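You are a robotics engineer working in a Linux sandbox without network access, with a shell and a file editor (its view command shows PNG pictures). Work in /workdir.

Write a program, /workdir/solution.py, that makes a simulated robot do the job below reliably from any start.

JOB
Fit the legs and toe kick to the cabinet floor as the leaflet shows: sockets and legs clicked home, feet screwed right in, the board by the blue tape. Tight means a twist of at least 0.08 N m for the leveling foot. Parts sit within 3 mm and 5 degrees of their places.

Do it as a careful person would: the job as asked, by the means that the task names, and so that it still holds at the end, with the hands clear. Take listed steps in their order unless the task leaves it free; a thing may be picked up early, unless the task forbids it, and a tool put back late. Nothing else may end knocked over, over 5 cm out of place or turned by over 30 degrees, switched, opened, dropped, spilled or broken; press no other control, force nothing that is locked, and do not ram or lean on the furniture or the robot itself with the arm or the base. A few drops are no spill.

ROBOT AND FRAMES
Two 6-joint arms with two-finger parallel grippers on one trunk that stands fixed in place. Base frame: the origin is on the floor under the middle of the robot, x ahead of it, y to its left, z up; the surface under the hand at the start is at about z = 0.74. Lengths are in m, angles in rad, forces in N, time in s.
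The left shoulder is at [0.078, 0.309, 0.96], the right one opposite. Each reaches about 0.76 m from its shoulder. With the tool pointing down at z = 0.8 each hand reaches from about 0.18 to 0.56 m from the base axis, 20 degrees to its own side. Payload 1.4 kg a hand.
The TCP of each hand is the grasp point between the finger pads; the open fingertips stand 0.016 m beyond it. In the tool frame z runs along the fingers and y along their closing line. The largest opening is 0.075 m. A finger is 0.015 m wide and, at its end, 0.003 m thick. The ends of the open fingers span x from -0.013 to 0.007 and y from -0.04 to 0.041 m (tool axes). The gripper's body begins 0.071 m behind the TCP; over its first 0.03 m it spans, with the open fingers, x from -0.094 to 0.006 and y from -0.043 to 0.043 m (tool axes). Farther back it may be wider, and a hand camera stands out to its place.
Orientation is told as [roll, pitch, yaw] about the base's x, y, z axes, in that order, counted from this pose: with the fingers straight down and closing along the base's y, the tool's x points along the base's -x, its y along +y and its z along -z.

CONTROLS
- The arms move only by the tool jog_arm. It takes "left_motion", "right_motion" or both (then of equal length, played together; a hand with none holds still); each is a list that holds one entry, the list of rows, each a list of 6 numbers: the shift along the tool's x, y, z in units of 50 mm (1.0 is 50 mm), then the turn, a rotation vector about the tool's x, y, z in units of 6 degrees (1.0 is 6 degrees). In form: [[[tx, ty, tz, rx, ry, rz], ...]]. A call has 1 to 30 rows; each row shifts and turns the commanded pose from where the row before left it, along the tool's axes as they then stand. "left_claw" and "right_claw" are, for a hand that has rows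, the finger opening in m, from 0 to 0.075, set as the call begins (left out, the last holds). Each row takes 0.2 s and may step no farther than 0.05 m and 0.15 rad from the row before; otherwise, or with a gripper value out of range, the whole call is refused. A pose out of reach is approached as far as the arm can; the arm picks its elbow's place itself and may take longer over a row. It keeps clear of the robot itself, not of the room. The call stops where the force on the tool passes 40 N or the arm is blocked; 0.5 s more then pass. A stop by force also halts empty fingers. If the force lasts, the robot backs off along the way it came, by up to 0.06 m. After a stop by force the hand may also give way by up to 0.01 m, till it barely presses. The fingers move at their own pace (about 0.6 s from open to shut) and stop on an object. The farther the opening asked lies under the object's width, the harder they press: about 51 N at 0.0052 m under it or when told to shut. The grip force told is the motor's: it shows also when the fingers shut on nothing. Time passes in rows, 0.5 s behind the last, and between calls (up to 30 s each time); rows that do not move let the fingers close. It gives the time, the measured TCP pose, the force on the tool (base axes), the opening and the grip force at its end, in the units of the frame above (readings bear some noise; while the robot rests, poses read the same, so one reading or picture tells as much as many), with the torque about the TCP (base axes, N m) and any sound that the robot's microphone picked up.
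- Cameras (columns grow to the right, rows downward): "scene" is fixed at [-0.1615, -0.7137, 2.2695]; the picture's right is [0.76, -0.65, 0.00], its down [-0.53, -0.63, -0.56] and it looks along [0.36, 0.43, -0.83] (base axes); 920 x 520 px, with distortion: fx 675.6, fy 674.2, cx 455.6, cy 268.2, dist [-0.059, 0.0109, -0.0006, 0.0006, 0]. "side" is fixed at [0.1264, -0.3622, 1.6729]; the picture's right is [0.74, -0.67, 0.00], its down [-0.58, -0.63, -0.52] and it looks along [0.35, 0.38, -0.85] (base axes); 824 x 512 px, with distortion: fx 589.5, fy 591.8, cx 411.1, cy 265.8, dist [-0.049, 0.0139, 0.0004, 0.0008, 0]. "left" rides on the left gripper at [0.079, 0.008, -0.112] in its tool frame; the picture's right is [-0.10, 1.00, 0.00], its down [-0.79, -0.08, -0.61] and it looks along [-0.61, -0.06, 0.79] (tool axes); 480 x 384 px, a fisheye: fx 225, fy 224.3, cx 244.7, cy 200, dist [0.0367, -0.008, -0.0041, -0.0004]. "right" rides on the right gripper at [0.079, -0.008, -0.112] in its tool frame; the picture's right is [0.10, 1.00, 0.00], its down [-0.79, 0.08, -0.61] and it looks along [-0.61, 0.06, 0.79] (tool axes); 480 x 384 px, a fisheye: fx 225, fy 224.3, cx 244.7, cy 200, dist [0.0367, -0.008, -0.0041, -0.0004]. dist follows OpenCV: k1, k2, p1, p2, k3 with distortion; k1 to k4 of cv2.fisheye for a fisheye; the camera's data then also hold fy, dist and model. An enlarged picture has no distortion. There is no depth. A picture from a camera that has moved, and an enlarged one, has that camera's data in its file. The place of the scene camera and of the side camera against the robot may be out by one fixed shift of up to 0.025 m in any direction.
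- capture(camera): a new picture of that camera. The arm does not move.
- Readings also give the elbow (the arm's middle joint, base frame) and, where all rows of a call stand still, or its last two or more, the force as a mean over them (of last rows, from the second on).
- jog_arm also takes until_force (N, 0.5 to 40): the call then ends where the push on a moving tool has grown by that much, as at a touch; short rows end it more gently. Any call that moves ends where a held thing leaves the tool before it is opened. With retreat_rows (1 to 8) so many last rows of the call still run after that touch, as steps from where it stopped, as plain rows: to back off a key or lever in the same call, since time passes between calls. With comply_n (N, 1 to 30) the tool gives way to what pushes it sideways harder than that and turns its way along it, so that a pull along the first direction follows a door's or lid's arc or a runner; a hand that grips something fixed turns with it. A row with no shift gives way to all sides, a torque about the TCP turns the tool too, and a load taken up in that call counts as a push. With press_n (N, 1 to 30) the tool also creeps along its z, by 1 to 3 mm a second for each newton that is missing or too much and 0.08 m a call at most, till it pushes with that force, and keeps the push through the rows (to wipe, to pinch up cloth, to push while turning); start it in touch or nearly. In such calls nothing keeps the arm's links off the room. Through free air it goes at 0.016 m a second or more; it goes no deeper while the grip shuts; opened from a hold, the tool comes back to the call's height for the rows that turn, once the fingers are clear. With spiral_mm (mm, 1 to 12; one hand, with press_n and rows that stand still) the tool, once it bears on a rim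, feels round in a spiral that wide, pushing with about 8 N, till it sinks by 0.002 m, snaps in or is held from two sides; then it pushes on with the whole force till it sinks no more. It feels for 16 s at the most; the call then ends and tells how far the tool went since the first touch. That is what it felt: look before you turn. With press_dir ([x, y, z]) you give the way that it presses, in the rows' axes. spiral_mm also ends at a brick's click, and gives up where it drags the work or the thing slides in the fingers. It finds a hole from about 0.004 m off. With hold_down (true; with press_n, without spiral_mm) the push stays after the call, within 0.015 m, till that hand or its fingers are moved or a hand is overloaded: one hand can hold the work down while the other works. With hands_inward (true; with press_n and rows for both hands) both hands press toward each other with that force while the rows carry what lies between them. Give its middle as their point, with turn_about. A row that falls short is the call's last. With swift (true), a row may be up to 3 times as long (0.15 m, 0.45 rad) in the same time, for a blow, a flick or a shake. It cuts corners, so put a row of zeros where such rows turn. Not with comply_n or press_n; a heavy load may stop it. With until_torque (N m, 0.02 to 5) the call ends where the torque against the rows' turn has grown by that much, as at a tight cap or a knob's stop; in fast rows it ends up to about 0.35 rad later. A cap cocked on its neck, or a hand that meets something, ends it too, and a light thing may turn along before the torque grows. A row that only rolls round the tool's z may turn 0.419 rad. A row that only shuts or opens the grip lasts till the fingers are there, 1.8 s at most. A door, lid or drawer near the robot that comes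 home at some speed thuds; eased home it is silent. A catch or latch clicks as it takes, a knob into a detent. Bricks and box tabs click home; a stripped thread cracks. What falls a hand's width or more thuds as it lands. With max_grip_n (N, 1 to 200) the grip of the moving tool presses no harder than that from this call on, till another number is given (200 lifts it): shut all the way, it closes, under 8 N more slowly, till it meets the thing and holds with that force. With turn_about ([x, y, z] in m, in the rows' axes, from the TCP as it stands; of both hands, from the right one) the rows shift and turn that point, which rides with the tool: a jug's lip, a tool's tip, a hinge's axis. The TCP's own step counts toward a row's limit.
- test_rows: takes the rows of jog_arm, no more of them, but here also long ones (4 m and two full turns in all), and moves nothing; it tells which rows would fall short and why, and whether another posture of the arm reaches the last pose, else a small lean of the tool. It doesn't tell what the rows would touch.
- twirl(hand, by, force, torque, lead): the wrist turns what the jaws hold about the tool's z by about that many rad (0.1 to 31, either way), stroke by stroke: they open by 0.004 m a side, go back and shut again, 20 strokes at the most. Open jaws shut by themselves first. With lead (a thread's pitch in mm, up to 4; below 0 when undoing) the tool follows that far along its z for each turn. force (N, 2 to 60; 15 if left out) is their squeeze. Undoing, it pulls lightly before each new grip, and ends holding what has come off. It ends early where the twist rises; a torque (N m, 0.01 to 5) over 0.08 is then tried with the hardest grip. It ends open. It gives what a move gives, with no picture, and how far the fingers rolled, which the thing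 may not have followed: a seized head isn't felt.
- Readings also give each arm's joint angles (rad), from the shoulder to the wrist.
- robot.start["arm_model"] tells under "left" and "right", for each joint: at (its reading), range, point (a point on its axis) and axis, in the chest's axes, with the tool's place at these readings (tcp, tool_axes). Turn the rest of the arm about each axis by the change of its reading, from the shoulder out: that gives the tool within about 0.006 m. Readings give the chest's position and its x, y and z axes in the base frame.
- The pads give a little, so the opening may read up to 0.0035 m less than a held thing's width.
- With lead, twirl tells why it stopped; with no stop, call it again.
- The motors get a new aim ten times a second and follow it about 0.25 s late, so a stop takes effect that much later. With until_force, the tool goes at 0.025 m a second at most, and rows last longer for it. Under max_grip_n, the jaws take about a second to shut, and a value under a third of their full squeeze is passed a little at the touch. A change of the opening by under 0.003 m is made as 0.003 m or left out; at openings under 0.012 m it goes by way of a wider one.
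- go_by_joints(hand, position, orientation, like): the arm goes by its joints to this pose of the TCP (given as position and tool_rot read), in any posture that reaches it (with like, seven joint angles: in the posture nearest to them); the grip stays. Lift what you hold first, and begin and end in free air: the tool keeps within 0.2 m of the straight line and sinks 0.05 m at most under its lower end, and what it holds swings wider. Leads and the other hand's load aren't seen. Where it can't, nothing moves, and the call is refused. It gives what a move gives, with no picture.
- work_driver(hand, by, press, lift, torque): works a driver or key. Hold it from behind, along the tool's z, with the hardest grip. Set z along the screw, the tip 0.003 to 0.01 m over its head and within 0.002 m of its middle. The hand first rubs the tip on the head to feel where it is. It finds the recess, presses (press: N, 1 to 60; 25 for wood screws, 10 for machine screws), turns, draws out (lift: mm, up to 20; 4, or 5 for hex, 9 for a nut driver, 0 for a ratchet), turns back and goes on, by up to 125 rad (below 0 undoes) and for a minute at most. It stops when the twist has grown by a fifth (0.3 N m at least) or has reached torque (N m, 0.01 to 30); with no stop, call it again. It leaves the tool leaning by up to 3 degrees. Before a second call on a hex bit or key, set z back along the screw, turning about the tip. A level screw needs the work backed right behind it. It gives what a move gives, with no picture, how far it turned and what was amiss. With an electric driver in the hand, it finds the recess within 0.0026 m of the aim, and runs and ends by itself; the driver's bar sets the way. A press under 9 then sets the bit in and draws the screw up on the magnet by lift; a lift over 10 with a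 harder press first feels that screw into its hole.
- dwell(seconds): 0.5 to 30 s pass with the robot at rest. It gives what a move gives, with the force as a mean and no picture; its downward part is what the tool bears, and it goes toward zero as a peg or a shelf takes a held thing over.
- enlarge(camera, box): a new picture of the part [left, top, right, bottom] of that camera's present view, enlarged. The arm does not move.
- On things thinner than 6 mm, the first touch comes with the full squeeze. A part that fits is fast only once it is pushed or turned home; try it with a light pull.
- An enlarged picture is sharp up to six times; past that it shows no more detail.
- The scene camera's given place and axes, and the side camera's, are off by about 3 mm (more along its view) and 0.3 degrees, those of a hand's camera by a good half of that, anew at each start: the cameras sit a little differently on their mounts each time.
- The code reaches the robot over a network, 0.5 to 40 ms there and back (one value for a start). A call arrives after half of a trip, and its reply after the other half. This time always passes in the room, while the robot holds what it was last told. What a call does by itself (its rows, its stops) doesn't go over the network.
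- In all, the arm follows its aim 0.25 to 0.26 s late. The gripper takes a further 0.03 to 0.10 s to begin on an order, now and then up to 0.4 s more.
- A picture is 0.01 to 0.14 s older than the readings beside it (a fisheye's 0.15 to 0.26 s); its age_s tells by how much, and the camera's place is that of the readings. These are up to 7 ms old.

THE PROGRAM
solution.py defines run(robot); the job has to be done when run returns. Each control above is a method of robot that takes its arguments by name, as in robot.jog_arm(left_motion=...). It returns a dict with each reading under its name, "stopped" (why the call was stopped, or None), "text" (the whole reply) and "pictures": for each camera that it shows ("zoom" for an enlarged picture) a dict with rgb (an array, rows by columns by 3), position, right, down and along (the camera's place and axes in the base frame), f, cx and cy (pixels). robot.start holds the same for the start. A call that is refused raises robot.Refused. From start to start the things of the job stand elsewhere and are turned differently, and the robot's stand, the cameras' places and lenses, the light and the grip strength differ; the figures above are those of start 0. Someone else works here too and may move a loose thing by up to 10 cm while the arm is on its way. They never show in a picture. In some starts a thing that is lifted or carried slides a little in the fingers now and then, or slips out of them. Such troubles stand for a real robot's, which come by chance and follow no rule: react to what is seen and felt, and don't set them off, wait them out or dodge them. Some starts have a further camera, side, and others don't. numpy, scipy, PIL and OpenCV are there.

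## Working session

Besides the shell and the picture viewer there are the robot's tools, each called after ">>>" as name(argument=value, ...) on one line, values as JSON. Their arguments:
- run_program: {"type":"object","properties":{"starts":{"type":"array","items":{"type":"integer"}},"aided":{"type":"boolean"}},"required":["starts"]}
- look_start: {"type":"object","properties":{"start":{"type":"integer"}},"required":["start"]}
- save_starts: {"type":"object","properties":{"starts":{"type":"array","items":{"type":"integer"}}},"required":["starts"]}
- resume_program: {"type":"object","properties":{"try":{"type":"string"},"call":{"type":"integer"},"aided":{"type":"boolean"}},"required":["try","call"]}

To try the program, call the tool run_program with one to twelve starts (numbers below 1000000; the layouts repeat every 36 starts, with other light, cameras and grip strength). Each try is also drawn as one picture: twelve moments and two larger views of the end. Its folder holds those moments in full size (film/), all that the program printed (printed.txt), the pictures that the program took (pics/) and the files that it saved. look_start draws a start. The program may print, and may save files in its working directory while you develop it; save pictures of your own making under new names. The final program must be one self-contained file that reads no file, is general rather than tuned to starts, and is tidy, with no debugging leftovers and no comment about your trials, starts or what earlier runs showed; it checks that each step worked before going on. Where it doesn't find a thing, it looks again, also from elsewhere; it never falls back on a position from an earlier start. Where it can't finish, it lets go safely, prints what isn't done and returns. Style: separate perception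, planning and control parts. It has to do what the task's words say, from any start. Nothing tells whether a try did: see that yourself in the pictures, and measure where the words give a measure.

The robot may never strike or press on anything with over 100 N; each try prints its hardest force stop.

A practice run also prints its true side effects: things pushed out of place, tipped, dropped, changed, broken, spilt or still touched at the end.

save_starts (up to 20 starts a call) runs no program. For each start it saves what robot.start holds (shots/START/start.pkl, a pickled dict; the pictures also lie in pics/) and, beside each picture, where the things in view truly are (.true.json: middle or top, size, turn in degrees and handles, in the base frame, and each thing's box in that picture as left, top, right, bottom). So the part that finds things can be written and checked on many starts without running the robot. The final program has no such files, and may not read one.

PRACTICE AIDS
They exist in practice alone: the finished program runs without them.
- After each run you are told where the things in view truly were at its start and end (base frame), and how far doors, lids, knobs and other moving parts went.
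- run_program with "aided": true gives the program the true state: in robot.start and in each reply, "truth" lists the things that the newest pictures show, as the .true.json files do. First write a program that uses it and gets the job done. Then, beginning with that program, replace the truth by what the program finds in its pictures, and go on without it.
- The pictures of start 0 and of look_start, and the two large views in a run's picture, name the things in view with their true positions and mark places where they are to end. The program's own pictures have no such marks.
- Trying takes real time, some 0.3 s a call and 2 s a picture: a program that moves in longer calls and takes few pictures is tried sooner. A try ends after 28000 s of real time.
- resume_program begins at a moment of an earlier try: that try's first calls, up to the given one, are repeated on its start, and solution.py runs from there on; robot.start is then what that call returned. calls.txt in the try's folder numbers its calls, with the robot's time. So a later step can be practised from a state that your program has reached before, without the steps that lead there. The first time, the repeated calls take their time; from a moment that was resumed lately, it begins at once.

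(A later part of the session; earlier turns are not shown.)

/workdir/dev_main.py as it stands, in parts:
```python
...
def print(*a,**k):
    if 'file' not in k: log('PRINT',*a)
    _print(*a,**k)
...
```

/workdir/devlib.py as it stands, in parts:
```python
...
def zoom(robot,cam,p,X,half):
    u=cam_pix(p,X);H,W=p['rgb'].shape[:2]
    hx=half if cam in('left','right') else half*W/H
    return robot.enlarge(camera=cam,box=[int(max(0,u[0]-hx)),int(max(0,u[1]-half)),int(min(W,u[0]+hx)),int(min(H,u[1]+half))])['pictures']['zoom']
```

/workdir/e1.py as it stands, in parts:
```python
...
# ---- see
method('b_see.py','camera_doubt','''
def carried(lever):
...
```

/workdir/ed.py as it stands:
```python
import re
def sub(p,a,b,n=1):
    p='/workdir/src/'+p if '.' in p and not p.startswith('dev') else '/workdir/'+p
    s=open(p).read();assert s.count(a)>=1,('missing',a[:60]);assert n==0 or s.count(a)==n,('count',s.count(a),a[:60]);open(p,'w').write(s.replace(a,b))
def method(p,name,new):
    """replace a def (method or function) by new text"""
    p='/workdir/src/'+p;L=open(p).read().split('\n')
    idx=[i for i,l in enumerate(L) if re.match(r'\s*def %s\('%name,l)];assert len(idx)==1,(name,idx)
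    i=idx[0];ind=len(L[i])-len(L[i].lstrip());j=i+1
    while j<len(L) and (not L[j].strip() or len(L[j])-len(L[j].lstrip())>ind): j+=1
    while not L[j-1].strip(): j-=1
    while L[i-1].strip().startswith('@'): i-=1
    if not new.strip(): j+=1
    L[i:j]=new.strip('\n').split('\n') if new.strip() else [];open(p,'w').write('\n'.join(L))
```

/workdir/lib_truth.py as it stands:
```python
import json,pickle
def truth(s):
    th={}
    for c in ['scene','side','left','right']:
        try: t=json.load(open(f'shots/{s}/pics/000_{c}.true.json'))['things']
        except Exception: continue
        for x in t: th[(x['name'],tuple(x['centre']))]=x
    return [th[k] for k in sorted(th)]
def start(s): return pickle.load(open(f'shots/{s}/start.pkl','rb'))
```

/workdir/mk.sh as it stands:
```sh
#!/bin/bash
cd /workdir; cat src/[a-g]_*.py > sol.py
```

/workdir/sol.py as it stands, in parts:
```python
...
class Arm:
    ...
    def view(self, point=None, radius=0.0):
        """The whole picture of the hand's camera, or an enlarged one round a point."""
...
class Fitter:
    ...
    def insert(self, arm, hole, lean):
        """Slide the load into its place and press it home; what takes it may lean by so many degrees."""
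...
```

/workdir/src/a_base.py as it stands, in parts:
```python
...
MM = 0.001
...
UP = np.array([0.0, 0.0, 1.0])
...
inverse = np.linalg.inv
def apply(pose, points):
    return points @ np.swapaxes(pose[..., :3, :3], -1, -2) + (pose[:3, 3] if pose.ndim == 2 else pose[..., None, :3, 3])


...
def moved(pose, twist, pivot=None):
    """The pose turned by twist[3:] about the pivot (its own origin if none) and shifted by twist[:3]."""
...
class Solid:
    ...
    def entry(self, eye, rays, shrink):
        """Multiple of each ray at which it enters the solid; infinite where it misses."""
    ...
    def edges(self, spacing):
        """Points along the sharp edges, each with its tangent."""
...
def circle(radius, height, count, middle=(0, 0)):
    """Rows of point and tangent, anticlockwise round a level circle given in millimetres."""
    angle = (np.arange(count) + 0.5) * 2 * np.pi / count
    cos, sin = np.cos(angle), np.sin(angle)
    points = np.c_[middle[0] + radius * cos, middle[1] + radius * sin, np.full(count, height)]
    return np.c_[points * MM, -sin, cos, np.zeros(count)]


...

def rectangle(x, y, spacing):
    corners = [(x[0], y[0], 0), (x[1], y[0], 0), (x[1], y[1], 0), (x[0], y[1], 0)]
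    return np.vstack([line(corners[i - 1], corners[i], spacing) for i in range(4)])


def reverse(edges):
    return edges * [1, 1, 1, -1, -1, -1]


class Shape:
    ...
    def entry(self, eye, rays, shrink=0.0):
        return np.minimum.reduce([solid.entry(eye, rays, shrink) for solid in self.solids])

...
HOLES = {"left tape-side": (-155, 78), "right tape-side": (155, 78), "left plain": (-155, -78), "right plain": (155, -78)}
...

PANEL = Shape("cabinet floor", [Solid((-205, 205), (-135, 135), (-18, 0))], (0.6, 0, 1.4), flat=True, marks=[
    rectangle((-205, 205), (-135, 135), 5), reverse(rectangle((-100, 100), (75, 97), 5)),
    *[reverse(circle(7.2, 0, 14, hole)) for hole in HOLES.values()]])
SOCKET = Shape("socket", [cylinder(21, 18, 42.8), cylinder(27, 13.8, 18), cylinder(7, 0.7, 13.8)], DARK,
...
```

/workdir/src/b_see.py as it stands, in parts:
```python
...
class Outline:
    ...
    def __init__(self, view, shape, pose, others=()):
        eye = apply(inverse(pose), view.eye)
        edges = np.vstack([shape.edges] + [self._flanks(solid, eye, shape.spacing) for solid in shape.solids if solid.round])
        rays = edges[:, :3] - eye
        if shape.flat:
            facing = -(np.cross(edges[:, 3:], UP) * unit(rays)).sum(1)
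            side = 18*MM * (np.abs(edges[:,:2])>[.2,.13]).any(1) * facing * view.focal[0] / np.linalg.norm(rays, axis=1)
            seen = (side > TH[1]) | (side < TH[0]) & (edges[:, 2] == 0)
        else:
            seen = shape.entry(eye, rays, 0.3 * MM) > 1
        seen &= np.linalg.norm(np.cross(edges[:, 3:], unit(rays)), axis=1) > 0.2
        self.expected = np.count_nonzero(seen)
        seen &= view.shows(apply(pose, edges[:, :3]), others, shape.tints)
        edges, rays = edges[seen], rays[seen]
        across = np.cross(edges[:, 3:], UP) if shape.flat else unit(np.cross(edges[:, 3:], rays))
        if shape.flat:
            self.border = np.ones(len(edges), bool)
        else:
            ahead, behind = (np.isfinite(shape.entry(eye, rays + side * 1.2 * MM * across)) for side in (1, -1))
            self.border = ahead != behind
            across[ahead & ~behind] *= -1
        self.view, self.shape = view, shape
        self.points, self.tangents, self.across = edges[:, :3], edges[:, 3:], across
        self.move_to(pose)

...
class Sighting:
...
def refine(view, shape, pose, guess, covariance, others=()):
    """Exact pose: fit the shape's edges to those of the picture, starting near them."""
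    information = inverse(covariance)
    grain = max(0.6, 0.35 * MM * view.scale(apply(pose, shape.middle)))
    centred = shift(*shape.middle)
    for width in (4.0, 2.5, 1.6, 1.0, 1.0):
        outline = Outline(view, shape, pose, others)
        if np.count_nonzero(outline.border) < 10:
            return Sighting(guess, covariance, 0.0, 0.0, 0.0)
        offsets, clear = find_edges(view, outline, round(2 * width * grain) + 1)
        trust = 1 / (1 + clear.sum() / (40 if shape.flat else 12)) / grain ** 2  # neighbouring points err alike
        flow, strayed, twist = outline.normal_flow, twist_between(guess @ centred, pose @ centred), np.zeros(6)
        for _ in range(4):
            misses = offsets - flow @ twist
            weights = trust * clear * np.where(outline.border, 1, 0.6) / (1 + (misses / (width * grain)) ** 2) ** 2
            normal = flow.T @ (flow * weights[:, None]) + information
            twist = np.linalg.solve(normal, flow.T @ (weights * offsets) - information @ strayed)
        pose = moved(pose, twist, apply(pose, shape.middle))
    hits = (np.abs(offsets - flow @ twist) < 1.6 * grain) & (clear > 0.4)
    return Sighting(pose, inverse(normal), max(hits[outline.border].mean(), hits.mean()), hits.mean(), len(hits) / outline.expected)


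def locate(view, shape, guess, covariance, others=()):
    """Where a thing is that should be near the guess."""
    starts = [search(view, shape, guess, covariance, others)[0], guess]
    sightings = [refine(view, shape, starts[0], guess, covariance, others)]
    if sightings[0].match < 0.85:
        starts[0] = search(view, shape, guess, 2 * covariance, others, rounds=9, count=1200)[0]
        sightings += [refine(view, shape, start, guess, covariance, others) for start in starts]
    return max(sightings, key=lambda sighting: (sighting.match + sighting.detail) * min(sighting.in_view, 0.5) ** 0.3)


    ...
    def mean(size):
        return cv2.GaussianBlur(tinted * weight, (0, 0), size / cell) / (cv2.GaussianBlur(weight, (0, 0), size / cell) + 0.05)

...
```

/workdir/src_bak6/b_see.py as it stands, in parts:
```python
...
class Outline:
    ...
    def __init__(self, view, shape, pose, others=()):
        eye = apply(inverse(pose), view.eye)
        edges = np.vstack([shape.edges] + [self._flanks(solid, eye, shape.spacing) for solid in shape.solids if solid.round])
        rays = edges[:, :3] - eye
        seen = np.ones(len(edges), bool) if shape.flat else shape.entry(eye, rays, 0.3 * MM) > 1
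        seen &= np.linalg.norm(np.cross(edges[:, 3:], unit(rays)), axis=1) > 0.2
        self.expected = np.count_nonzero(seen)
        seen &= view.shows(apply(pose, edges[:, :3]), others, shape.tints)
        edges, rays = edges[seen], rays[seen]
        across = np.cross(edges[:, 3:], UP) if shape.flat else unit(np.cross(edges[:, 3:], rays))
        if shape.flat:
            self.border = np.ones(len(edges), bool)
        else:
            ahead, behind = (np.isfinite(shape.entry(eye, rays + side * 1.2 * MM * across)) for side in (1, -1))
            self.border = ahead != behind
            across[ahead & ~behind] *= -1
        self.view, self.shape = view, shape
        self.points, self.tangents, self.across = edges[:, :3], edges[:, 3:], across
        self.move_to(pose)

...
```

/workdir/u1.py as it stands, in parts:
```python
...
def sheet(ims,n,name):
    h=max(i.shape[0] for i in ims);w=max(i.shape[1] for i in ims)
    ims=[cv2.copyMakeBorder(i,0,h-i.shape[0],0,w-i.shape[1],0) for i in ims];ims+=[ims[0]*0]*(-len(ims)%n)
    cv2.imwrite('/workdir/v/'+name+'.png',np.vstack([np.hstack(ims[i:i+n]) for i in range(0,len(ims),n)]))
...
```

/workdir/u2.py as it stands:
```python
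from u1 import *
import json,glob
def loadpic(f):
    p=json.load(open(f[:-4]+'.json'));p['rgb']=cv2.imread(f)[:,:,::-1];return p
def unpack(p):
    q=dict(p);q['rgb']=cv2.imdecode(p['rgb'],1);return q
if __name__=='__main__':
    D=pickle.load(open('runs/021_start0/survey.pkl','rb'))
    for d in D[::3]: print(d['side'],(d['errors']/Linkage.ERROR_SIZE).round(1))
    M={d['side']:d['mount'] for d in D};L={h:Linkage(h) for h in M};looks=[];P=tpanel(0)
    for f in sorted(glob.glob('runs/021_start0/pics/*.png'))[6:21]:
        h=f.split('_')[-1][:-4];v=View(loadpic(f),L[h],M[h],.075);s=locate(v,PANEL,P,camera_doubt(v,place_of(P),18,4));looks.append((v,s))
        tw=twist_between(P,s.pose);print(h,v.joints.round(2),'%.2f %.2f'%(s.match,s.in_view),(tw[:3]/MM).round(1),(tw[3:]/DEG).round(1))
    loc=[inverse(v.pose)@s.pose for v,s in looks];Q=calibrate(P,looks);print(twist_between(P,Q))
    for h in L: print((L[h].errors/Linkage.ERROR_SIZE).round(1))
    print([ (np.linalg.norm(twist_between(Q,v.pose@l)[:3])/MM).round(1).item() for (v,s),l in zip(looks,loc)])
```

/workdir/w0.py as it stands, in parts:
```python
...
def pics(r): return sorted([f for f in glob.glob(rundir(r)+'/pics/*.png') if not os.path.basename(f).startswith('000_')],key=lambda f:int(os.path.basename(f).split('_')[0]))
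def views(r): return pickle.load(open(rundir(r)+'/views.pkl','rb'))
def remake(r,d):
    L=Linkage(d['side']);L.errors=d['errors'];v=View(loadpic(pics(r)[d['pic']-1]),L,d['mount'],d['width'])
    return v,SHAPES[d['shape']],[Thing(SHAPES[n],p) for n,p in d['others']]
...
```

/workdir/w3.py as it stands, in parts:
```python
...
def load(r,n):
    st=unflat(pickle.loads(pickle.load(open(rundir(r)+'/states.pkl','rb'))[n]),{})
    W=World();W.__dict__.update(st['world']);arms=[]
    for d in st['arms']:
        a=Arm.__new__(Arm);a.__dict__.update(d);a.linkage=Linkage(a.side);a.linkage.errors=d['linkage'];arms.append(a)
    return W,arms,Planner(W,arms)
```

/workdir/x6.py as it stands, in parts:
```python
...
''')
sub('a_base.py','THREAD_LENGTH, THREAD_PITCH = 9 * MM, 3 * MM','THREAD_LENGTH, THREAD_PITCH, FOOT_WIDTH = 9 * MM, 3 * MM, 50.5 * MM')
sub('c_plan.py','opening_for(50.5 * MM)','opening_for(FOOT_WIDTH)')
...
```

```bash
cd /workdir; cp src_bak6/b_see.py src/b_see.py; cat > e2.py <<'EOF'
from ed import *
sub('b_see.py','''        seen = np.ones(len(edges), bool) if shape.flat else shape.entry(eye, rays, 0.3 * MM) > 1
''','''        if shape.flat:
            side = edges[:, 2] * (np.cross(edges[:, 3:], UP) * rays).sum(1) * view.focal[0] / (rays ** 2).sum(1)
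            seen = (edges[:, 2] == 0) | (side > 3)  # a lower edge shows where the side over it is some pixels wide
        else:
            seen = shape.entry(eye, rays, 0.3 * MM) > 1
''')
sub('b_see.py','''    return Sighting(pose, inverse(normal), max(hits[outline.border].mean(), hits.mean()), hits.mean(), len(hits) / outline.expected)
''','''    plain = outline.points[:, 2] == 0 if shape.flat else outline.border
    return Sighting(pose, inverse(normal), max(hits[plain].sum() / max(plain.sum(), 1), hits.mean()), hits.mean(), len(hits) / outline.expected)
''')
sub('a_base.py','''def rectangle(x, y, spacing):
    corners = [(x[0], y[0], 0), (x[1], y[0], 0), (x[1], y[1], 0), (x[0], y[1], 0)]''','''def rectangle(x, y, spacing, z=0):
    corners = [(x[0], y[0], z), (x[1], y[0], z), (x[1], y[1], z), (x[0], y[1], z)]''')
sub('a_base.py','''(-18, 0))], (0.6, 0, 1.4), flat=True, marks=[
    rectangle((-205, 205), (-135, 135), 5), reverse(rectangle((-100, 100), (75, 97), 5)),
    *[reverse(circle(7.2, 0, 14, hole)) for hole in HOLES.values()]])''','''(-18, 0))], [(0.6, 0, 1.4), (-2, 0, 2)], flat=True, marks=[
    *[rectangle((-205, 205), (-135, 135), 5, z) for z in (0, -18)], reverse(rectangle((-100, 100), (75, 99), 5)),
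    *[reverse(circle(7.4, 0, 14, hole)) for hole in HOLES.values()]])''')
EOF
python e2.py; ./mk.sh; cat > x29.py <<'EOF'
from x24 import *
runs=sorted(os.path.basename(x) for x in glob.glob('runs/032_*'));rng=np.random.default_rng(0);res=[]
old={(r,p):a for i in (0,1) for r,p,o,a in pickle.load(open('v/x27_%d.pkl'%i,'rb'))};E=[];M=[]
for (r,p),a in old.items():
    d=[d for d in views(r) if d['pic']==p and d['shape']=='cabinet floor'][0];v,sh,others=remake(r,d);ref=np.median(a[[0,2,3,4,5,6],:,:3].reshape(-1,3),0)
    for _ in range(3):
        x=locate(v,PANEL,moved(d['pose'],np.linalg.cholesky(d['cov'])@rng.standard_normal(6)*0.8),d['cov'],others);E.append(np.linalg.norm(apply(x.pose,np.array([0,.1,0]))/MM-ref));M.append(x.match)
        if E[-1]>2: print(r,p,E[-1],x.match,x.detail)
print(np.percentile(E,[50,90,97,100]),np.percentile(M,[0,5,25,50]))
EOF
time OMP_NUM_THREADS=1 python x29.py
```

```text
032_start10 125 5.850904852379233 0.9789029535864979 0.8705035971223022
032_start16 110 5.407099143192504 0.9714285714285714 0.9481132075471698
032_start6 295 2.8467510847561437 0.7819905213270142 0.7622641509433963
032_start17 124 3.6929940962390186 0.9371069182389937 0.9365853658536586
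032_start17 124 2.2474161964474364 0.9313725490196079 0.9313725490196079
032_start6 307 3.48303843242549 0.6161616161616161 0.5634920634920635
[0.4197 1.1282 2.1056 5.8509] [0.6162 0.8928 0.9856 1.    ]
real	0m19.803s
user	0m19.575s
sys	0m0.259s
```

```bash
cd /workdir; cat > e2.py <<'EOF'
from ed import *
sub('b_see.py','''    if sightings[0].match < 0.85:
''','''    if sightings[0].detail < 0.97 if shape.flat else sightings[0].match < 0.85:
''')
EOF
python e2.py; ./mk.sh; time OMP_NUM_THREADS=1 python x29.py; OMP_NUM_THREADS=1 python w0.py 032_start2 "[131,132,133,134]" 2 560
```

```text
032_start10 125 5.850904852379233 0.9789029535864979 0.8705035971223022
032_start16 110 5.407099143192504 0.9714285714285714 0.9481132075471698
032_start6 295 2.8467510847561437 0.7819905213270142 0.7622641509433963
032_start17 124 3.6929940962390186 0.9371069182389937 0.9365853658536586
032_start17 124 2.2430359480756747 0.9363057324840764 0.9362745098039216
032_start6 307 3.48303843242549 0.6161616161616161 0.5634920634920635
[0.4141 1.1282 2.1032 5.8509] [0.6162 0.8928 0.9868 1.    ]
real	0m43.285s
user	0m42.699s
sys	0m1.816s
```

View /workdir/v/a.png

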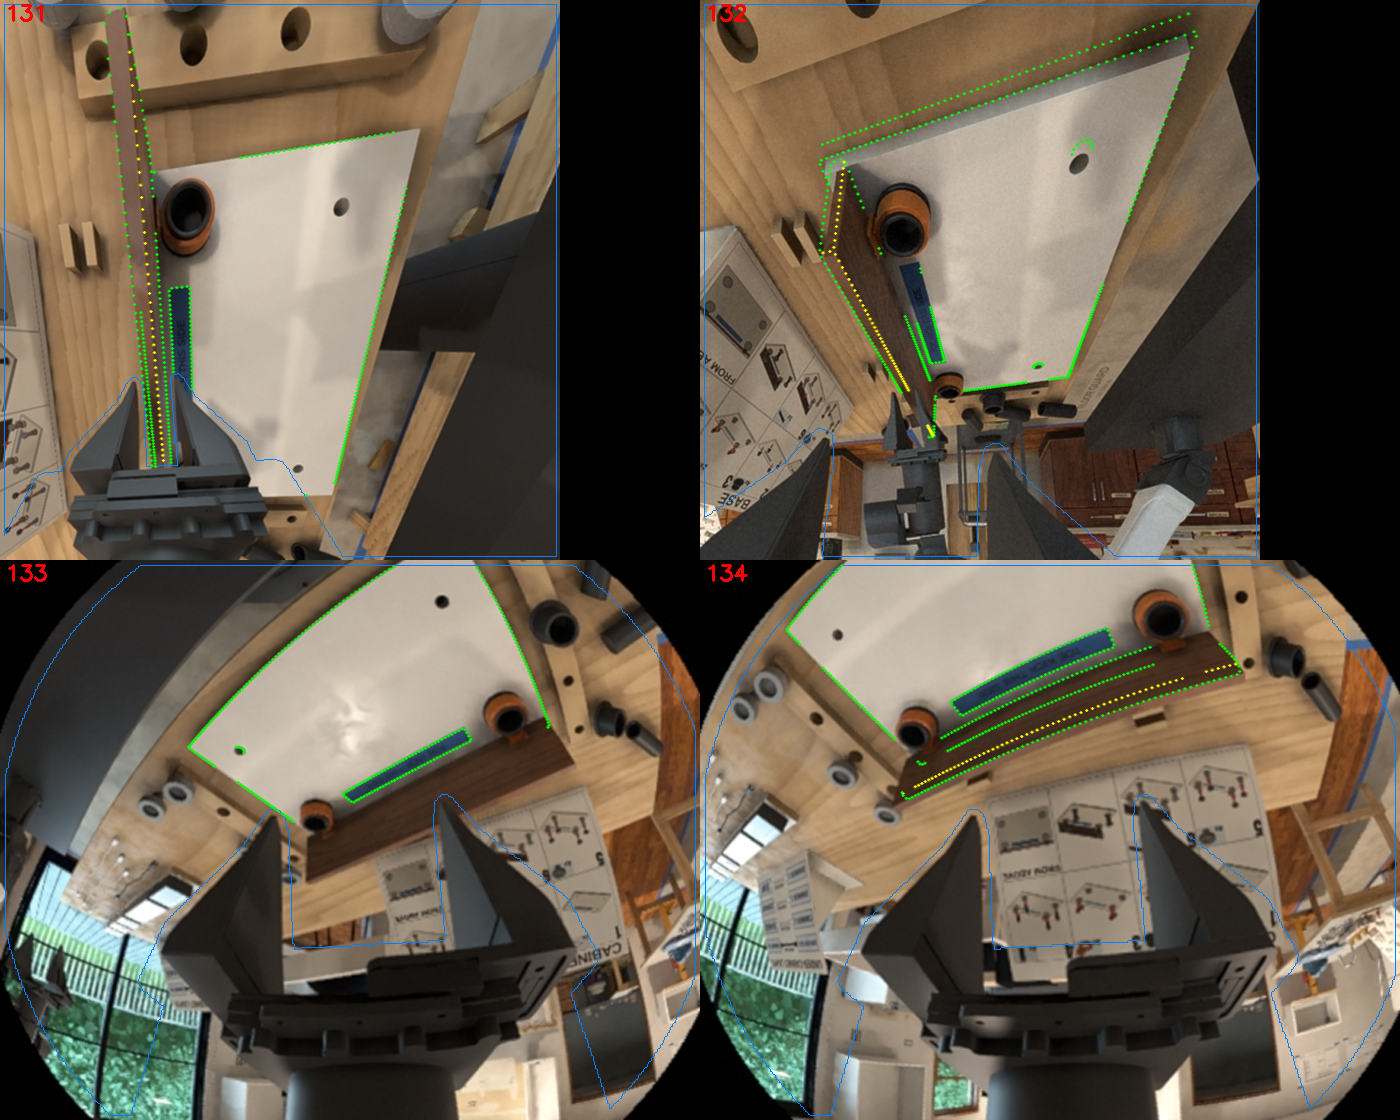

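```bash
cd /workdir; for d in runs/03[12]*; do echo "$d: $(grep -B40 'gauge_board >' $d/log.txt | grep -e 'gauge_board >' -e 'let_go' -e 'gauge_held_board >' | grep -B1 -A1 let_go | grep -o 'T:board.*' | sed 's/T:board//' | tr '\n' '|' | cut -c1-260)"; done; ls runs/032_start2; python - <<'EOF'
import json
d=json.load(open('/workdir/start0/pics/000_scene.true.json')) if __import__('os').path.exists('/workdir/start0/pics/000_scene.true.json') else None
print(d)
EOF
ls start0/pics shots | head -20
```

```text
runs/031_start0: 
runs/031_start21: 
runs/031_start23: 
runs/031_start25: 
runs/031_start27: 
runs/031_start5: 
runs/032_start1: 
runs/032_start10: 
runs/032_start11: [0.0 116.0 52.0] t0 y0|[0.1 123.0 51.0] t10 y0|
runs/032_start13: [2.0 117.0 55.0] t0 y0|[1.1 121.0 52.0] t9 y0|[0.0 116.0 53.0] t0 y0|[0.1 120.0 52.0] t7 y0|[1.0 114.0 53.0] t2 y0|[2.0 119.0 52.0] t5 y0|
runs/032_start14: 
runs/032_start16: [1.2 118.1 55.0] t0 y0|[1.4 122.1 51.0] t9 y0|
runs/032_start17: 
runs/032_start2: [3.0 116.0 53.0] t1 y0|[3.2 119.0 52.0] t4 y0|[11.0 115.8 53.0] t0 y0|[11.1 118.8 52.0] t5 y0|[10.0 115.8 53.0] t0 y0|[9.1 118.9 52.0] t5 y0|
runs/032_start21: 
runs/032_start25: [2.1 118.0 53.0] t1 y-1|[2.1 122.0 51.0] t7 y0|[3.0 117.0 54.0] t1 y0|[3.1 122.0 51.0] t6 y0|
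runs/032_start6: [0.1 116.2 53.0] t0 y0|[0.3 120.1 52.0] t6 y0|[2.0 116.0 53.0] t0 y0|[2.2 120.0 52.0] t6 y0|[2.1 119.0 58.0] t5 y0|[2.1 121.0 52.0] t6 y0|[20.0 41.0 60.0] t18 y1|[19.0 28.0 24.0] t66 y0|
runs/032_start8: [0.9 115.7 53.0] t0 y0|[1.5 119.8 52.0] t6 y0|
calls.pkl
calls.txt
film
film.png
log.txt
pics
printed.txt
solution.py
states.pkl
views.pkl
None
shots:
0
1
10
108
11
12
13
14
15
16
17
18
19
2
20
21
22
23
24
```

```bash
cd /workdir; for d in runs/0[012]* runs/030*; do [ -f $d/log.txt ] && r=$(grep -e 'T:board' $d/log.txt | tail -1 | grep -o 'T:board.*'); [ -n "$r" ] && echo $d $r; r=; done; ls runs/032_start11/film; grep -n -A12 "let_go" runs/032_start11/log.txt | tail -40 | cut -c1-170 | head -30
```

```text
runs/029_start3 T:board[1.1 116.3 52.0] t1 y0
runs/029_start4 T:board[-0.2 116.6 52.0] t1 y0
00_0s.png
01_27s.png
02_57s.png
03_79s.png
04_104s.png
05_135s.png
06_177s.png
07_223s.png
08_276s.png
09_326s.png
10_407s.png
11_502s.png
85- 196  265.1       see #118 clip m0.95 d0.84 v0.63 [0.3 0.6 -0.0][-0.2 0.2 -0.2]
86- 196  265.1    seat 0.0 True [-0.6 0.2 -0.0][0.0 0.2 0.2]  T[6.1 3.1 -0.8] t0/1
--
128: 235  314.4 let_go left 0.0710
129- 240  319.7       see #137 cabinet floor m0.81 d0.81 v0.45 [0.4 0.3 0.7][-0.0 -0.1 0.1]
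130- 241  319.7       see #138 clip m0.89 d0.84 v0.78 [0.7 -0.4 0.5][0.1 0.3 -0.7]
131- 241  319.7     height_of_fitted > h 0.5 T:clip(2 13 20 t0 y0) socket(0 1 9 t0 y1)
132- 241  319.7 CHECKPOINT clip right tape-side
133- 241  319.7 take left clip@[438.4 -113.3 753.7]/1 c4.8 lean28 al28 final
134- 243  326.1       see #139 clip m0.95 d0.90 v0.99 [1.0 0.8 1.0][-0.0 -0.1 -0.4]
135- 245  328.6       see #140 clip m0.94 d0.91 v0.89 [0.5 1.0 -0.1][0.1 0.0 -0.1]
136- 247  330.4       see #141 clip m0.95 d0.92 v0.97 [0.2 0.2 0.1][0.0 0.0 0.1]
137- 247  330.4     close_in > [-0.1 -0.5 0.1][-0.1 -0.1 0.2]
138- 248  332.3     grip > w 50.0
139- 250  334.5       see #142 clip m0.99 d0.89 v0.58 [-0.3 -0.5 0.4][-0.1 0.0 -0.4]
140- 250  334.5    seat 0.0 True [-0.3 -0.6 -0.2][0.2 -0.1 0.3]  T[6.7 -2.4 -0.8] t0/0
--
163: 267  351.7 let_go left 0.0710
164- 272  357.1       see #152 cabinet floor m0.79 d0.79 v0.30 [0.4 -1.1 0.4][-0.1 -0.1 -0.1]
165- 273  357.1       see #153 clip m0.89 d0.82 v0.82 [0.3 0.5 0.2][-0.1 0.2 0.6]
166- 273  357.1     height_of_fitted > h 0.2 T:clip(-0 12 20 t0 y0) socket(0 0 9 t0 y4)
167- 273  357.1 CHECKPOINT board
168- 273  357.1 find_board
169- 275  361.3       see #154 cabinet floor m0.91 d0.91 v0.48 [-0.2 -0.4 -0.9][-0.1 0.1 0.3]
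170- 275  361.3       see #154 board m0.91 d0.91 v1.00 [-13.1 1.5 -0.2][0.0 -0.3 -1.1]
171- 275  361.3     find_board > [-1.9 187.1 -18.2][0.3 0.0 -1.1] T:board[-1.7 187.1 26.0] t0 y-1
172- 275  361.3 take_board left board@[569.6 281.5 783.8]/0 c1.1 lean0 al0 final 18
173- 277  366.1       see #155 cabinet floor m0.75 d0.75 v0.38 [1.2 2.5 0.2][0.0 0.0 0.2]
174- 279  369.2       see #156 cabinet floor m0.74 d0.74 v0.33 [-0.6 0.0 0.1][-0.0 0.1 -0.1]
175- 281  371.2       see #157 cabinet floor m0.75 d0.75 v0.33 [0.3 -0.7 0.2][-0.0 0.1 -0.0]
```

```bash
cd /workdir; tail -22 runs/029_start3/log.txt | cut -c1-170; echo; tail -42 runs/032_start11/log.txt | cut -c1-170; python - <<'EOF'
import sys;sys.path.insert(0,'/workdir')
from w0 import *
for r in('029_start3','029_start4','032_start11'): print(r,[os.path.basename(p) for p in pics(r)[-4:]],len(pics(r)))
EOF
```

```text
1336 1860.6       see #590 cabinet floor m0.99 d0.99 v0.42 [-0.1 -2.0 2.6][-0.1 -0.2 -0.3]
1336 1860.6       see #590 board m0.85 d0.84 v0.30 [-1.7 -3.9 3.1][-0.2 -0.1 -0.2]
1336 1860.6     gauge_board > [1.1 2.3 33.2][0.2 -0.4 0.2] F[-2.  1. -3.] T:board[1.3 118.3 87.0] t1 y0
1338 1862.7       see #591 cabinet floor m0.99 d0.99 v0.42 [0.0 -0.2 0.6][-0.0 -0.1 -0.0]
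1339 1862.7       see #592 cabinet floor m0.89 d0.89 v0.49 [0.0 2.3 -3.1][0.1 0.3 0.3]
1339 1862.7       see #592 board m0.84 d0.84 v0.77 [0.7 1.7 -1.4][0.1 -0.2 0.1]
1340 1862.7       see #593 cabinet floor m0.99 d0.99 v0.41 [-0.0 -2.2 3.0][-0.1 -0.3 -0.2]
1340 1862.7       see #593 board m0.78 d0.78 v0.29 [-1.1 -1.9 1.7][-0.1 0.2 -0.1]
1340 1862.7     gauge_board > [-1.1 -1.8 29.2][-0.2 0.4 -0.1] F[ 4. -2. -2.] T:board[-0.0 114.4 82.0] t0 y0
1342 1867.1     go > 10.2/0N d 11.1 off[-1.1 0.6 -0.0][0.2 0.4 -0.0] F[ 3. -2. -3.] T[ 0.02 -0.02  0.  ]
1343 1869.4     go > 30.2/0N d 30.8 off[-0.5 0.2 -0.0][0.2 0.3 0.0] F[ 3. -2. -2.] T[0.05 0.   0.04]
1344 1870.7     go > 30.8/5N d 33.6 off[-0.4 0.7 -0.0][0.1 0.3 0.1] F[ 3. -1.  1.] T[0.03 0.04 0.  ]
1345 1872.0     go > 33.6/8N d 34.3 off[0.8 0.4 0.0][0.0 0.1 0.1] F[-2.  1.  4.] T[0.03 0.08 0.03]
1346 1873.1     go > 34.3/8N d 34.6 off[1.2 0.8 0.0][0.0 0.1 0.1] F[ 2. -1.  8.] T[0.05 0.11 0.03]
1347 1873.1       see #594 cabinet floor m1.00 d1.00 v0.38 [-0.3 1.5 -1.9][0.2 0.1 0.1]
1348 1873.1       see #595 cabinet floor m0.91 d0.91 v0.49 [0.5 0.6 -1.0][-0.0 0.2 0.1]
1348 1873.1       see #595 board m0.75 d0.75 v0.69 [-1.0 3.5 -5.1][0.4 1.8 -0.1]
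1349 1873.1       see #596 cabinet floor m1.00 d1.00 v0.38 [-0.5 -0.6 0.9][0.0 -0.1 -0.1]
1349 1873.1       see #596 board m0.87 d0.87 v0.29 [-1.4 -3.7 3.3][-0.3 0.6 -0.2]
1349 1873.1     gauge_board > [0.9 -1.3 -0.8][-2.0 0.1 -0.2] F[ 2. -1.  8.] T:board[1.1 116.3 52.0] t1 y0
1349 1873.1 let_go left 0.0300
1353 1878.6 CHECKPOINT end

 328  430.8       see #180 cabinet floor m0.80 d0.80 v0.37 [2.5 1.3 3.0][-0.1 0.2 0.4]
 328  430.8       see #180 board m1.00 d1.00 v0.22 [-0.9 -1.7 1.3][-0.2 -0.2 -0.1]
 328  430.8     gauge_held_board > [2.1 0.6 31.9][0.1 -0.3 0.0] F[-1. -0. -2.] T:board[-0.9 119.0 81.0] t1 y0
 329  433.4     go > 12.9/0N d 11.8 off[-0.5 -0.6 0.0][-0.0 0.3 -0.0] F[-1.  0. -2.] T[ 0.03  0.04 -0.03]
 330  435.6       ! 8 (left hand): the force on the tool changed by as much as w | None 
 330  435.6     go > 32.9/0N d 28.9 off[-1.2 -1.5 0.0][0.0 0.3 -0.2] F[-4.  0. -1.] T[ 0.08 -0.02 -0.02]
 331  437.4     go > 28.9/5N d 29.0 off[-2.3 0.9 0.0][0.2 0.3 -0.0] F[ 3.  1. 11.] T[ 0.38 -0.01 -0.1 ]
 332  438.5     go > 29.0/8N d 29.1 off[-2.0 0.7 0.0][0.3 0.4 -0.1] F[-1. -0. 13.] T[ 0.37 -0.01 -0.09]
 333  439.7     go > 29.1/8N d 29.1 off[-2.0 0.7 0.0][0.3 0.4 -0.1] F[ 0. -0. 13.] T[ 0.4  -0.03 -0.11]
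 334  441.0     go > 29.1/5N d 29.2 off[-2.4 0.4 0.0][0.2 0.2 -0.1] F[ 1.  0. 11.] T[ 0.36 -0.03 -0.11]
 335  442.4     go > 29.2/10N d 29.2 off[-1.8 1.5 0.0][0.3 0.4 -0.0] F[ 1. -0. 16.] T[ 0.36  0.   -0.16]
 336  443.5     go > 29.2/14N d 29.2 off[-2.0 1.1 0.0][0.2 0.3 -0.2] F[ 2.  0. 21.] T[ 0.34  0.02 -0.12]
 337  444.7     go > 29.2/14N d 29.2 off[-1.8 1.7 0.0][0.2 0.4 -0.2] F[ 1.  0. 21.] T[ 0.39  0.02 -0.07]
 340  452.6     go > 29.5/12N wig d 28.9 off[0.1 -1.3 0.0][-0.4 -0.5 -0.3] F[ 3.  1. 17.] T[ 0.12  0.02 -0.06]
 341  453.7     go > 28.9/12N d 28.7 off[0.1 -1.3 0.0][-0.4 -0.5 -0.3] F[ 2.  0. 16.] T[ 0.14 -0.03 -0.04]
 342  455.3     go > 28.7/5N d 29.3 off[-0.2 -0.8 0.0][-0.5 -0.3 -0.2] F[-2.  0.  6.] T[ 0.08 -0.07 -0.03]
 343  456.6     go > 29.3/10N d 29.2 off[0.4 -1.4 0.0][-0.4 -0.3 -0.3] F[ 2.  1. 15.] T[ 0.11  0.02 -0.07]
 344  458.0     go > 29.2/15N d 29.0 off[0.6 -0.2 -0.0][-0.4 -0.5 -0.2] F[ 1. -0. 21.] T[ 0.22  0.06 -0.06]
 345  459.1     go > 29.0/17N d 29.7 off[0.0 -0.3 0.0][-0.4 -0.3 -0.2] F[ 1.  0. 22.] T[ 0.26  0.03 -0.13]
 346  460.3     go > 29.7/17N d 30.0 off[-0.7 -0.6 0.0][-0.4 -0.1 -0.2] F[ 3.  1. 23.] T[ 0.27  0.04 -0.11]
 349  468.2     go > 29.6/12N wig d 29.4 off[0.0 -0.0 0.0][-0.4 -0.2 -0.1] F[ 2.  0. 18.] T[ 0.34 -0.01 -0.09]
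 350  469.3     go > 29.4/12N d 29.3 off[0.1 0.5 -0.0][-0.3 -0.2 -0.1] F[ 0. -0. 17.] T[ 0.27 -0.01 -0.12]
 351  470.9     go > 29.3/5N d 29.7 off[-0.2 -0.5 0.0][-0.4 -0.4 -0.1] F[-0.  0.  8.] T[ 0.17 -0.03 -0.02]
 352  472.2     go > 29.7/10N d 29.3 off[0.6 0.3 -0.0][-0.4 -0.1 -0.1] F[ 2.  0. 16.] T[ 0.27  0.02 -0.12]
 353  473.6     go > 29.3/15N d 30.0 off[-0.5 0.3 0.0][-0.3 -0.2 -0.1] F[ 2.  1. 21.] T[ 0.28  0.05 -0.09]
 354  474.9     go > 30.0/20N d 30.2 off[-0.2 0.5 -0.0][-0.3 0.0 -0.1] F[ 2.  0. 27.] T[ 0.3   0.04 -0.15]
 355  476.1     go > 30.2/20N d 30.2 off[-0.2 0.5 -0.0][-0.3 0.0 -0.0] F[ 3.  0. 27.] T[ 0.35  0.02 -0.13]
 358  478.2       see #181 cabinet floor m0.78 d0.78 v0.30 [-3.9 1.5 -0.5][0.2 0.2 -0.1]
 359  478.2       see #182 cabinet floor m0.94 d0.94 v0.50 [1.6 -2.6 -2.6][-0.1 -0.3 -0.3]
 359  478.2       see #182 board m0.70 d0.65 v0.60 [-1.6 1.3 -1.2][2.5 -0.4 -0.4]
 360  478.2       see #183 cabinet floor m0.78 d0.78 v0.31 [-1.7 2.5 2.2][0.1 0.5 0.2]
 360  478.2       see #183 board m0.98 d0.98 v0.23 [1.7 3.8 -3.7][0.9 0.6 0.3]
 360  478.2     gauge_held_board > [-1.0 0.7 -1.3][0.4 -0.3 -0.0] F[ 3. -0.  4.] T:board[0.0 116.0 52.0] t0 y0
 360  478.2 let_go left 0.0300
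 365  484.4       see #184 cabinet floor m0.72 d0.72 v0.61 [2.6 -0.2 0.9][0.1 -0.1 -0.2]
 365  484.4       see #184 board m0.72 d0.53 v0.61 [-0.9 -0.0 0.0][0.1 2.3 0.0]
 366  484.4       see #185 cabinet floor m0.94 d0.94 v0.52 [-1.0 -2.1 -3.1][-0.2 -0.3 -0.0]
 366  484.4       see #185 board m0.56 d0.50 v0.64 [0.2 -0.2 0.6][0.9 0.0 0.0]
 366  484.4     gauge_board > [-0.7 -1.8 -0.5][-1.6 -0.1 0.2] T:board[0.1 123.0 51.0] t10 y0
 366  484.4 back_off left
 371  494.6 back_off right
 374  501.9 CHECKPOINT end
029_start3 ['1408_left.png', '1415_left.png', '1416_zoom.png', '1417_left.png'] 596
029_start4 ['1356_left.png', '1357_left.png', '1358_zoom.png', '1359_left.png'] 567
032_start11 ['400_zoom.png', '401_left.png', '406_zoom.png', '407_zoom.png'] 185
```

```bash
cd /workdir; ls runs/029_start3 runs/029_start3/film; python - <<'EOF'
import cv2,numpy as np,glob
a=cv2.imread('runs/032_start11/pics/407_zoom.png');b=cv2.imread('runs/032_start11/pics/400_zoom.png');print(a.shape)
cv2.imwrite('v/a.png',cv2.resize(np.hstack([b,a]),None,fx=1.2,fy=1.2))
f=cv2.imread('runs/029_start3/film.png');print(f.shape)
EOF
```

```text
runs/029_start3:
calls.pkl
calls.txt
film
film.png
flex.pkl
log.txt
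pics
printed.txt
solution.py
states.pkl
views.pkl

runs/029_start3/film:
00_0s.png
01_48s.png
02_105s.png
03_169s.png
04_267s.png
05_415s.png
06_677s.png
07_838s.png
08_1038s.png
09_1284s.png
10_1583s.png
11_1879s.png
(480, 480, 3)
(1000, 1280, 3)
```

View /workdir/v/a.png

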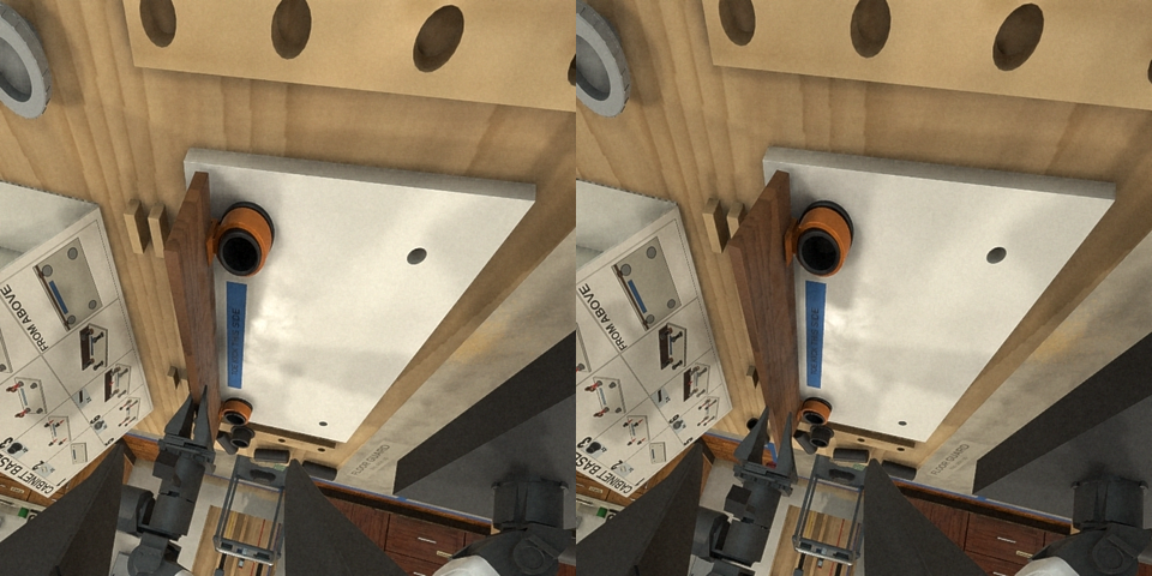

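View /workdir/runs/029_start3/film.png

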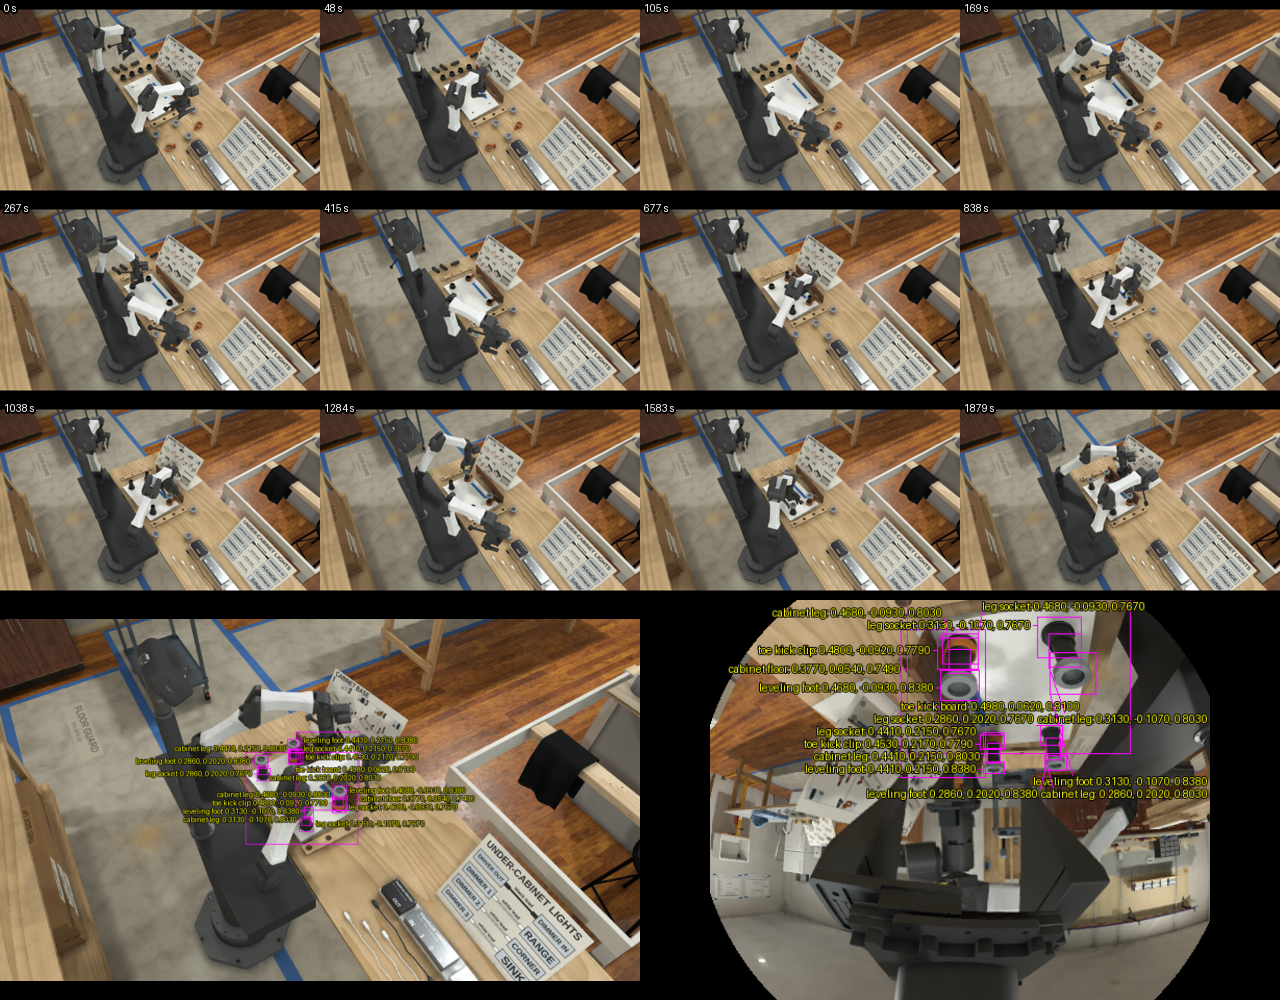

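```bash
cd /workdir; ls v | head -50; ls shots/0 shots/0/pics; python - <<'EOF'
import json
d=json.load(open('/workdir/shots/0/pics/000_scene.true.json'));print(type(d), d.keys() if isinstance(d,dict) else '')
T=d['things'] if isinstance(d,dict) else d
for t in T:
    if 'board' in t['name'] or 'clip' in t['name'] or 'floor' in t['name']: print(t)
if isinstance(d,dict): print({k:v for k,v in d.items() if k!='things'})
EOF
```

```text
D4.pkl
a.png
b.png
clip4.png
mont.png
o1
o2
obst.png
scene0.png
scene1.png
scene2.png
side0.png
side1.png
side2.png
x24.pkl
x27_0.pkl
x27_1.pkl
shots/0:
pics
start.pkl

shots/0/pics:
000_left.json
000_left.png
000_left.true.json
000_right.json
000_right.png
000_right.true.json
000_scene.json
000_scene.png
000_scene.true.json
000_side.json
000_side.png
000_side.true.json
<class 'dict'> dict_keys(['time_s', 'things'])
{'name': 'cabinet floor', 'centre': [0.462, 0.115, 0.749], 'size': [0.41, 0.27, 0.018], 'yaw': -92.0, 'tilt': 0, 'foot_top_z': [0.74, 0.758], 'box': [350, 199, 522, 352]}
{'name': 'toe kick clip', 'centre': [0.339, -0.234, 0.755], 'size': [0.051, 0.074, 0.03], 'yaw': -5.0, 'tilt': 0, 'foot_top_z': [0.74, 0.77], 'box': [473, 371, 499, 402]}
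{'name': 'toe kick clip', 'centre': [0.486, -0.354, 0.755], 'size': [0.051, 0.074, 0.03], 'yaw': -69.0, 'tilt': 0, 'foot_top_z': [0.74, 0.77], 'box': [550, 368, 575, 401]}
{'name': 'toe kick board', 'centre': [0.667, 0.138, 0.784], 'size': [0.41, 0.012, 0.088], 'yaw': -90.0, 'tilt': 0, 'foot_top_z': [0.74, 0.828], 'box': [437, 166, 540, 274]}
{'time_s': 0.0}
```

View /workdir/start0/pics/000_side.png

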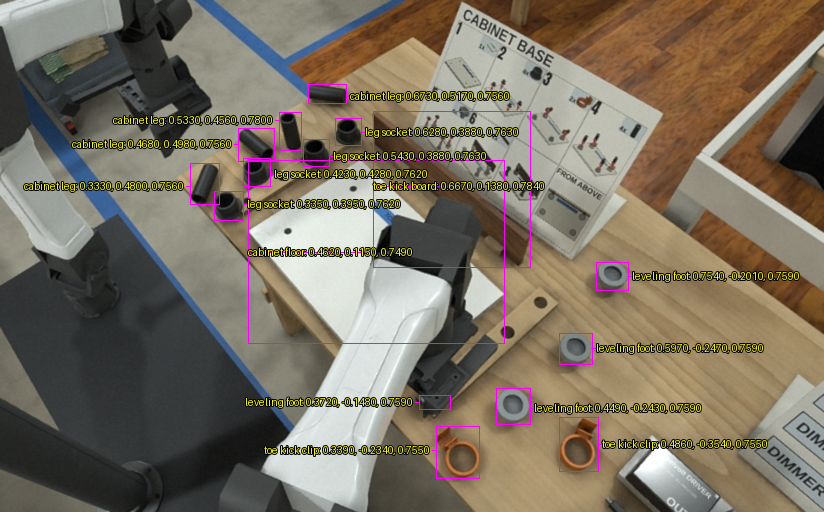

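```bash
cd /workdir; ls runs | head -12; ls runs/001*/pics runs/002*/pics | head -50
```

```text
003_start9
004_start4
005_start0
006_start3
007_start4
008_start4
009_start25
010_start25
011_start25
012_start25
013_start25
014_start25ls: cannot access 'runs/001*/pics': No such file or directory
ls: cannot access 'runs/002*/pics': No such file or directory
```

```bash
cd /workdir; for r in runs/00[3-6]*; do echo $r $(ls $r/pics | tr '\n' ' ' | cut -c1-300); done; python - <<'EOF'
from w0 import *
# sharpest stored views of the leaflet: rectify
import json
r='032_start2'
print([os.path.basename(p) for p in pics(r)[:24]])
EOF
```

```text
runs/003_start9 000_left.json 000_left.png 000_right.json 000_right.png 000_scene.json 000_scene.png 000_side.json 000_side.png 001_zoom.json 001_zoom.png 002_zoom.json 002_zoom.png 003_zoom.json 003_zoom.png 004_zoom.json 004_zoom.png 005_zoom.json 005_zoom.png 006_zoom.json 006_zoom.png 007_zoom.json 007_zoom.png
runs/004_start4 000_left.json 000_left.png 000_right.json 000_right.png 000_scene.json 000_scene.png 000_side.json 000_side.png
runs/005_start0 000_left.json 000_left.png 000_right.json 000_right.png 000_scene.json 000_scene.png 000_side.json 000_side.png 001_zoom.json 001_zoom.png 002_zoom.json 002_zoom.png 003_zoom.json 003_zoom.png 004_zoom.json 004_zoom.png 005_zoom.json 005_zoom.png 006_zoom.json 006_zoom.png 007_zoom.json 007_zoom.png
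runs/006_start3 000_left.json 000_left.png 000_right.json 000_right.png 000_scene.json 000_scene.png 000_side.json 000_side.png 037_left.json 037_left.png 040_left.json 040_left.png 042_left.json 042_left.png 044_left.json 044_left.png 047_left.json 047_left.png 049_left.json 049_left.png 052_left.json 052_left.png
['001_left.png', '002_right.png', '006_left.png', '008_left.png', '011_left.png', '014_left.png', '016_left.png', '019_left.png', '021_left.png', '024_left.png', '026_left.png', '030_right.png', '033_right.png', '036_right.png', '038_right.png', '041_right.png', '044_right.png', '046_right.png', '049_right.png', '053_left.png', '055_left.png', '058_left.png', '059_zoom.png', '060_zoom.png']
```

```bash
cd /workdir; python - <<'EOF'
import cv2,glob,numpy as np
from u1 import sheet
F=sorted(glob.glob('runs/003_start9/pics/*zoom.png'))+sorted(glob.glob('runs/005_start0/pics/*zoom.png'));print(len(F))
ims=[]
for f in F[:24]:
    im=cv2.imread(f);im=cv2.resize(im,None,fx=240/max(im.shape),fy=240/max(im.shape),interpolation=cv2.INTER_AREA);cv2.putText(im,f.split('/')[1][:3]+f[-13:-9],(3,15),0,.5,(0,0,255),1);ims.append(im)
sheet(ims,6,'a')
EOF
```

```text
17
```

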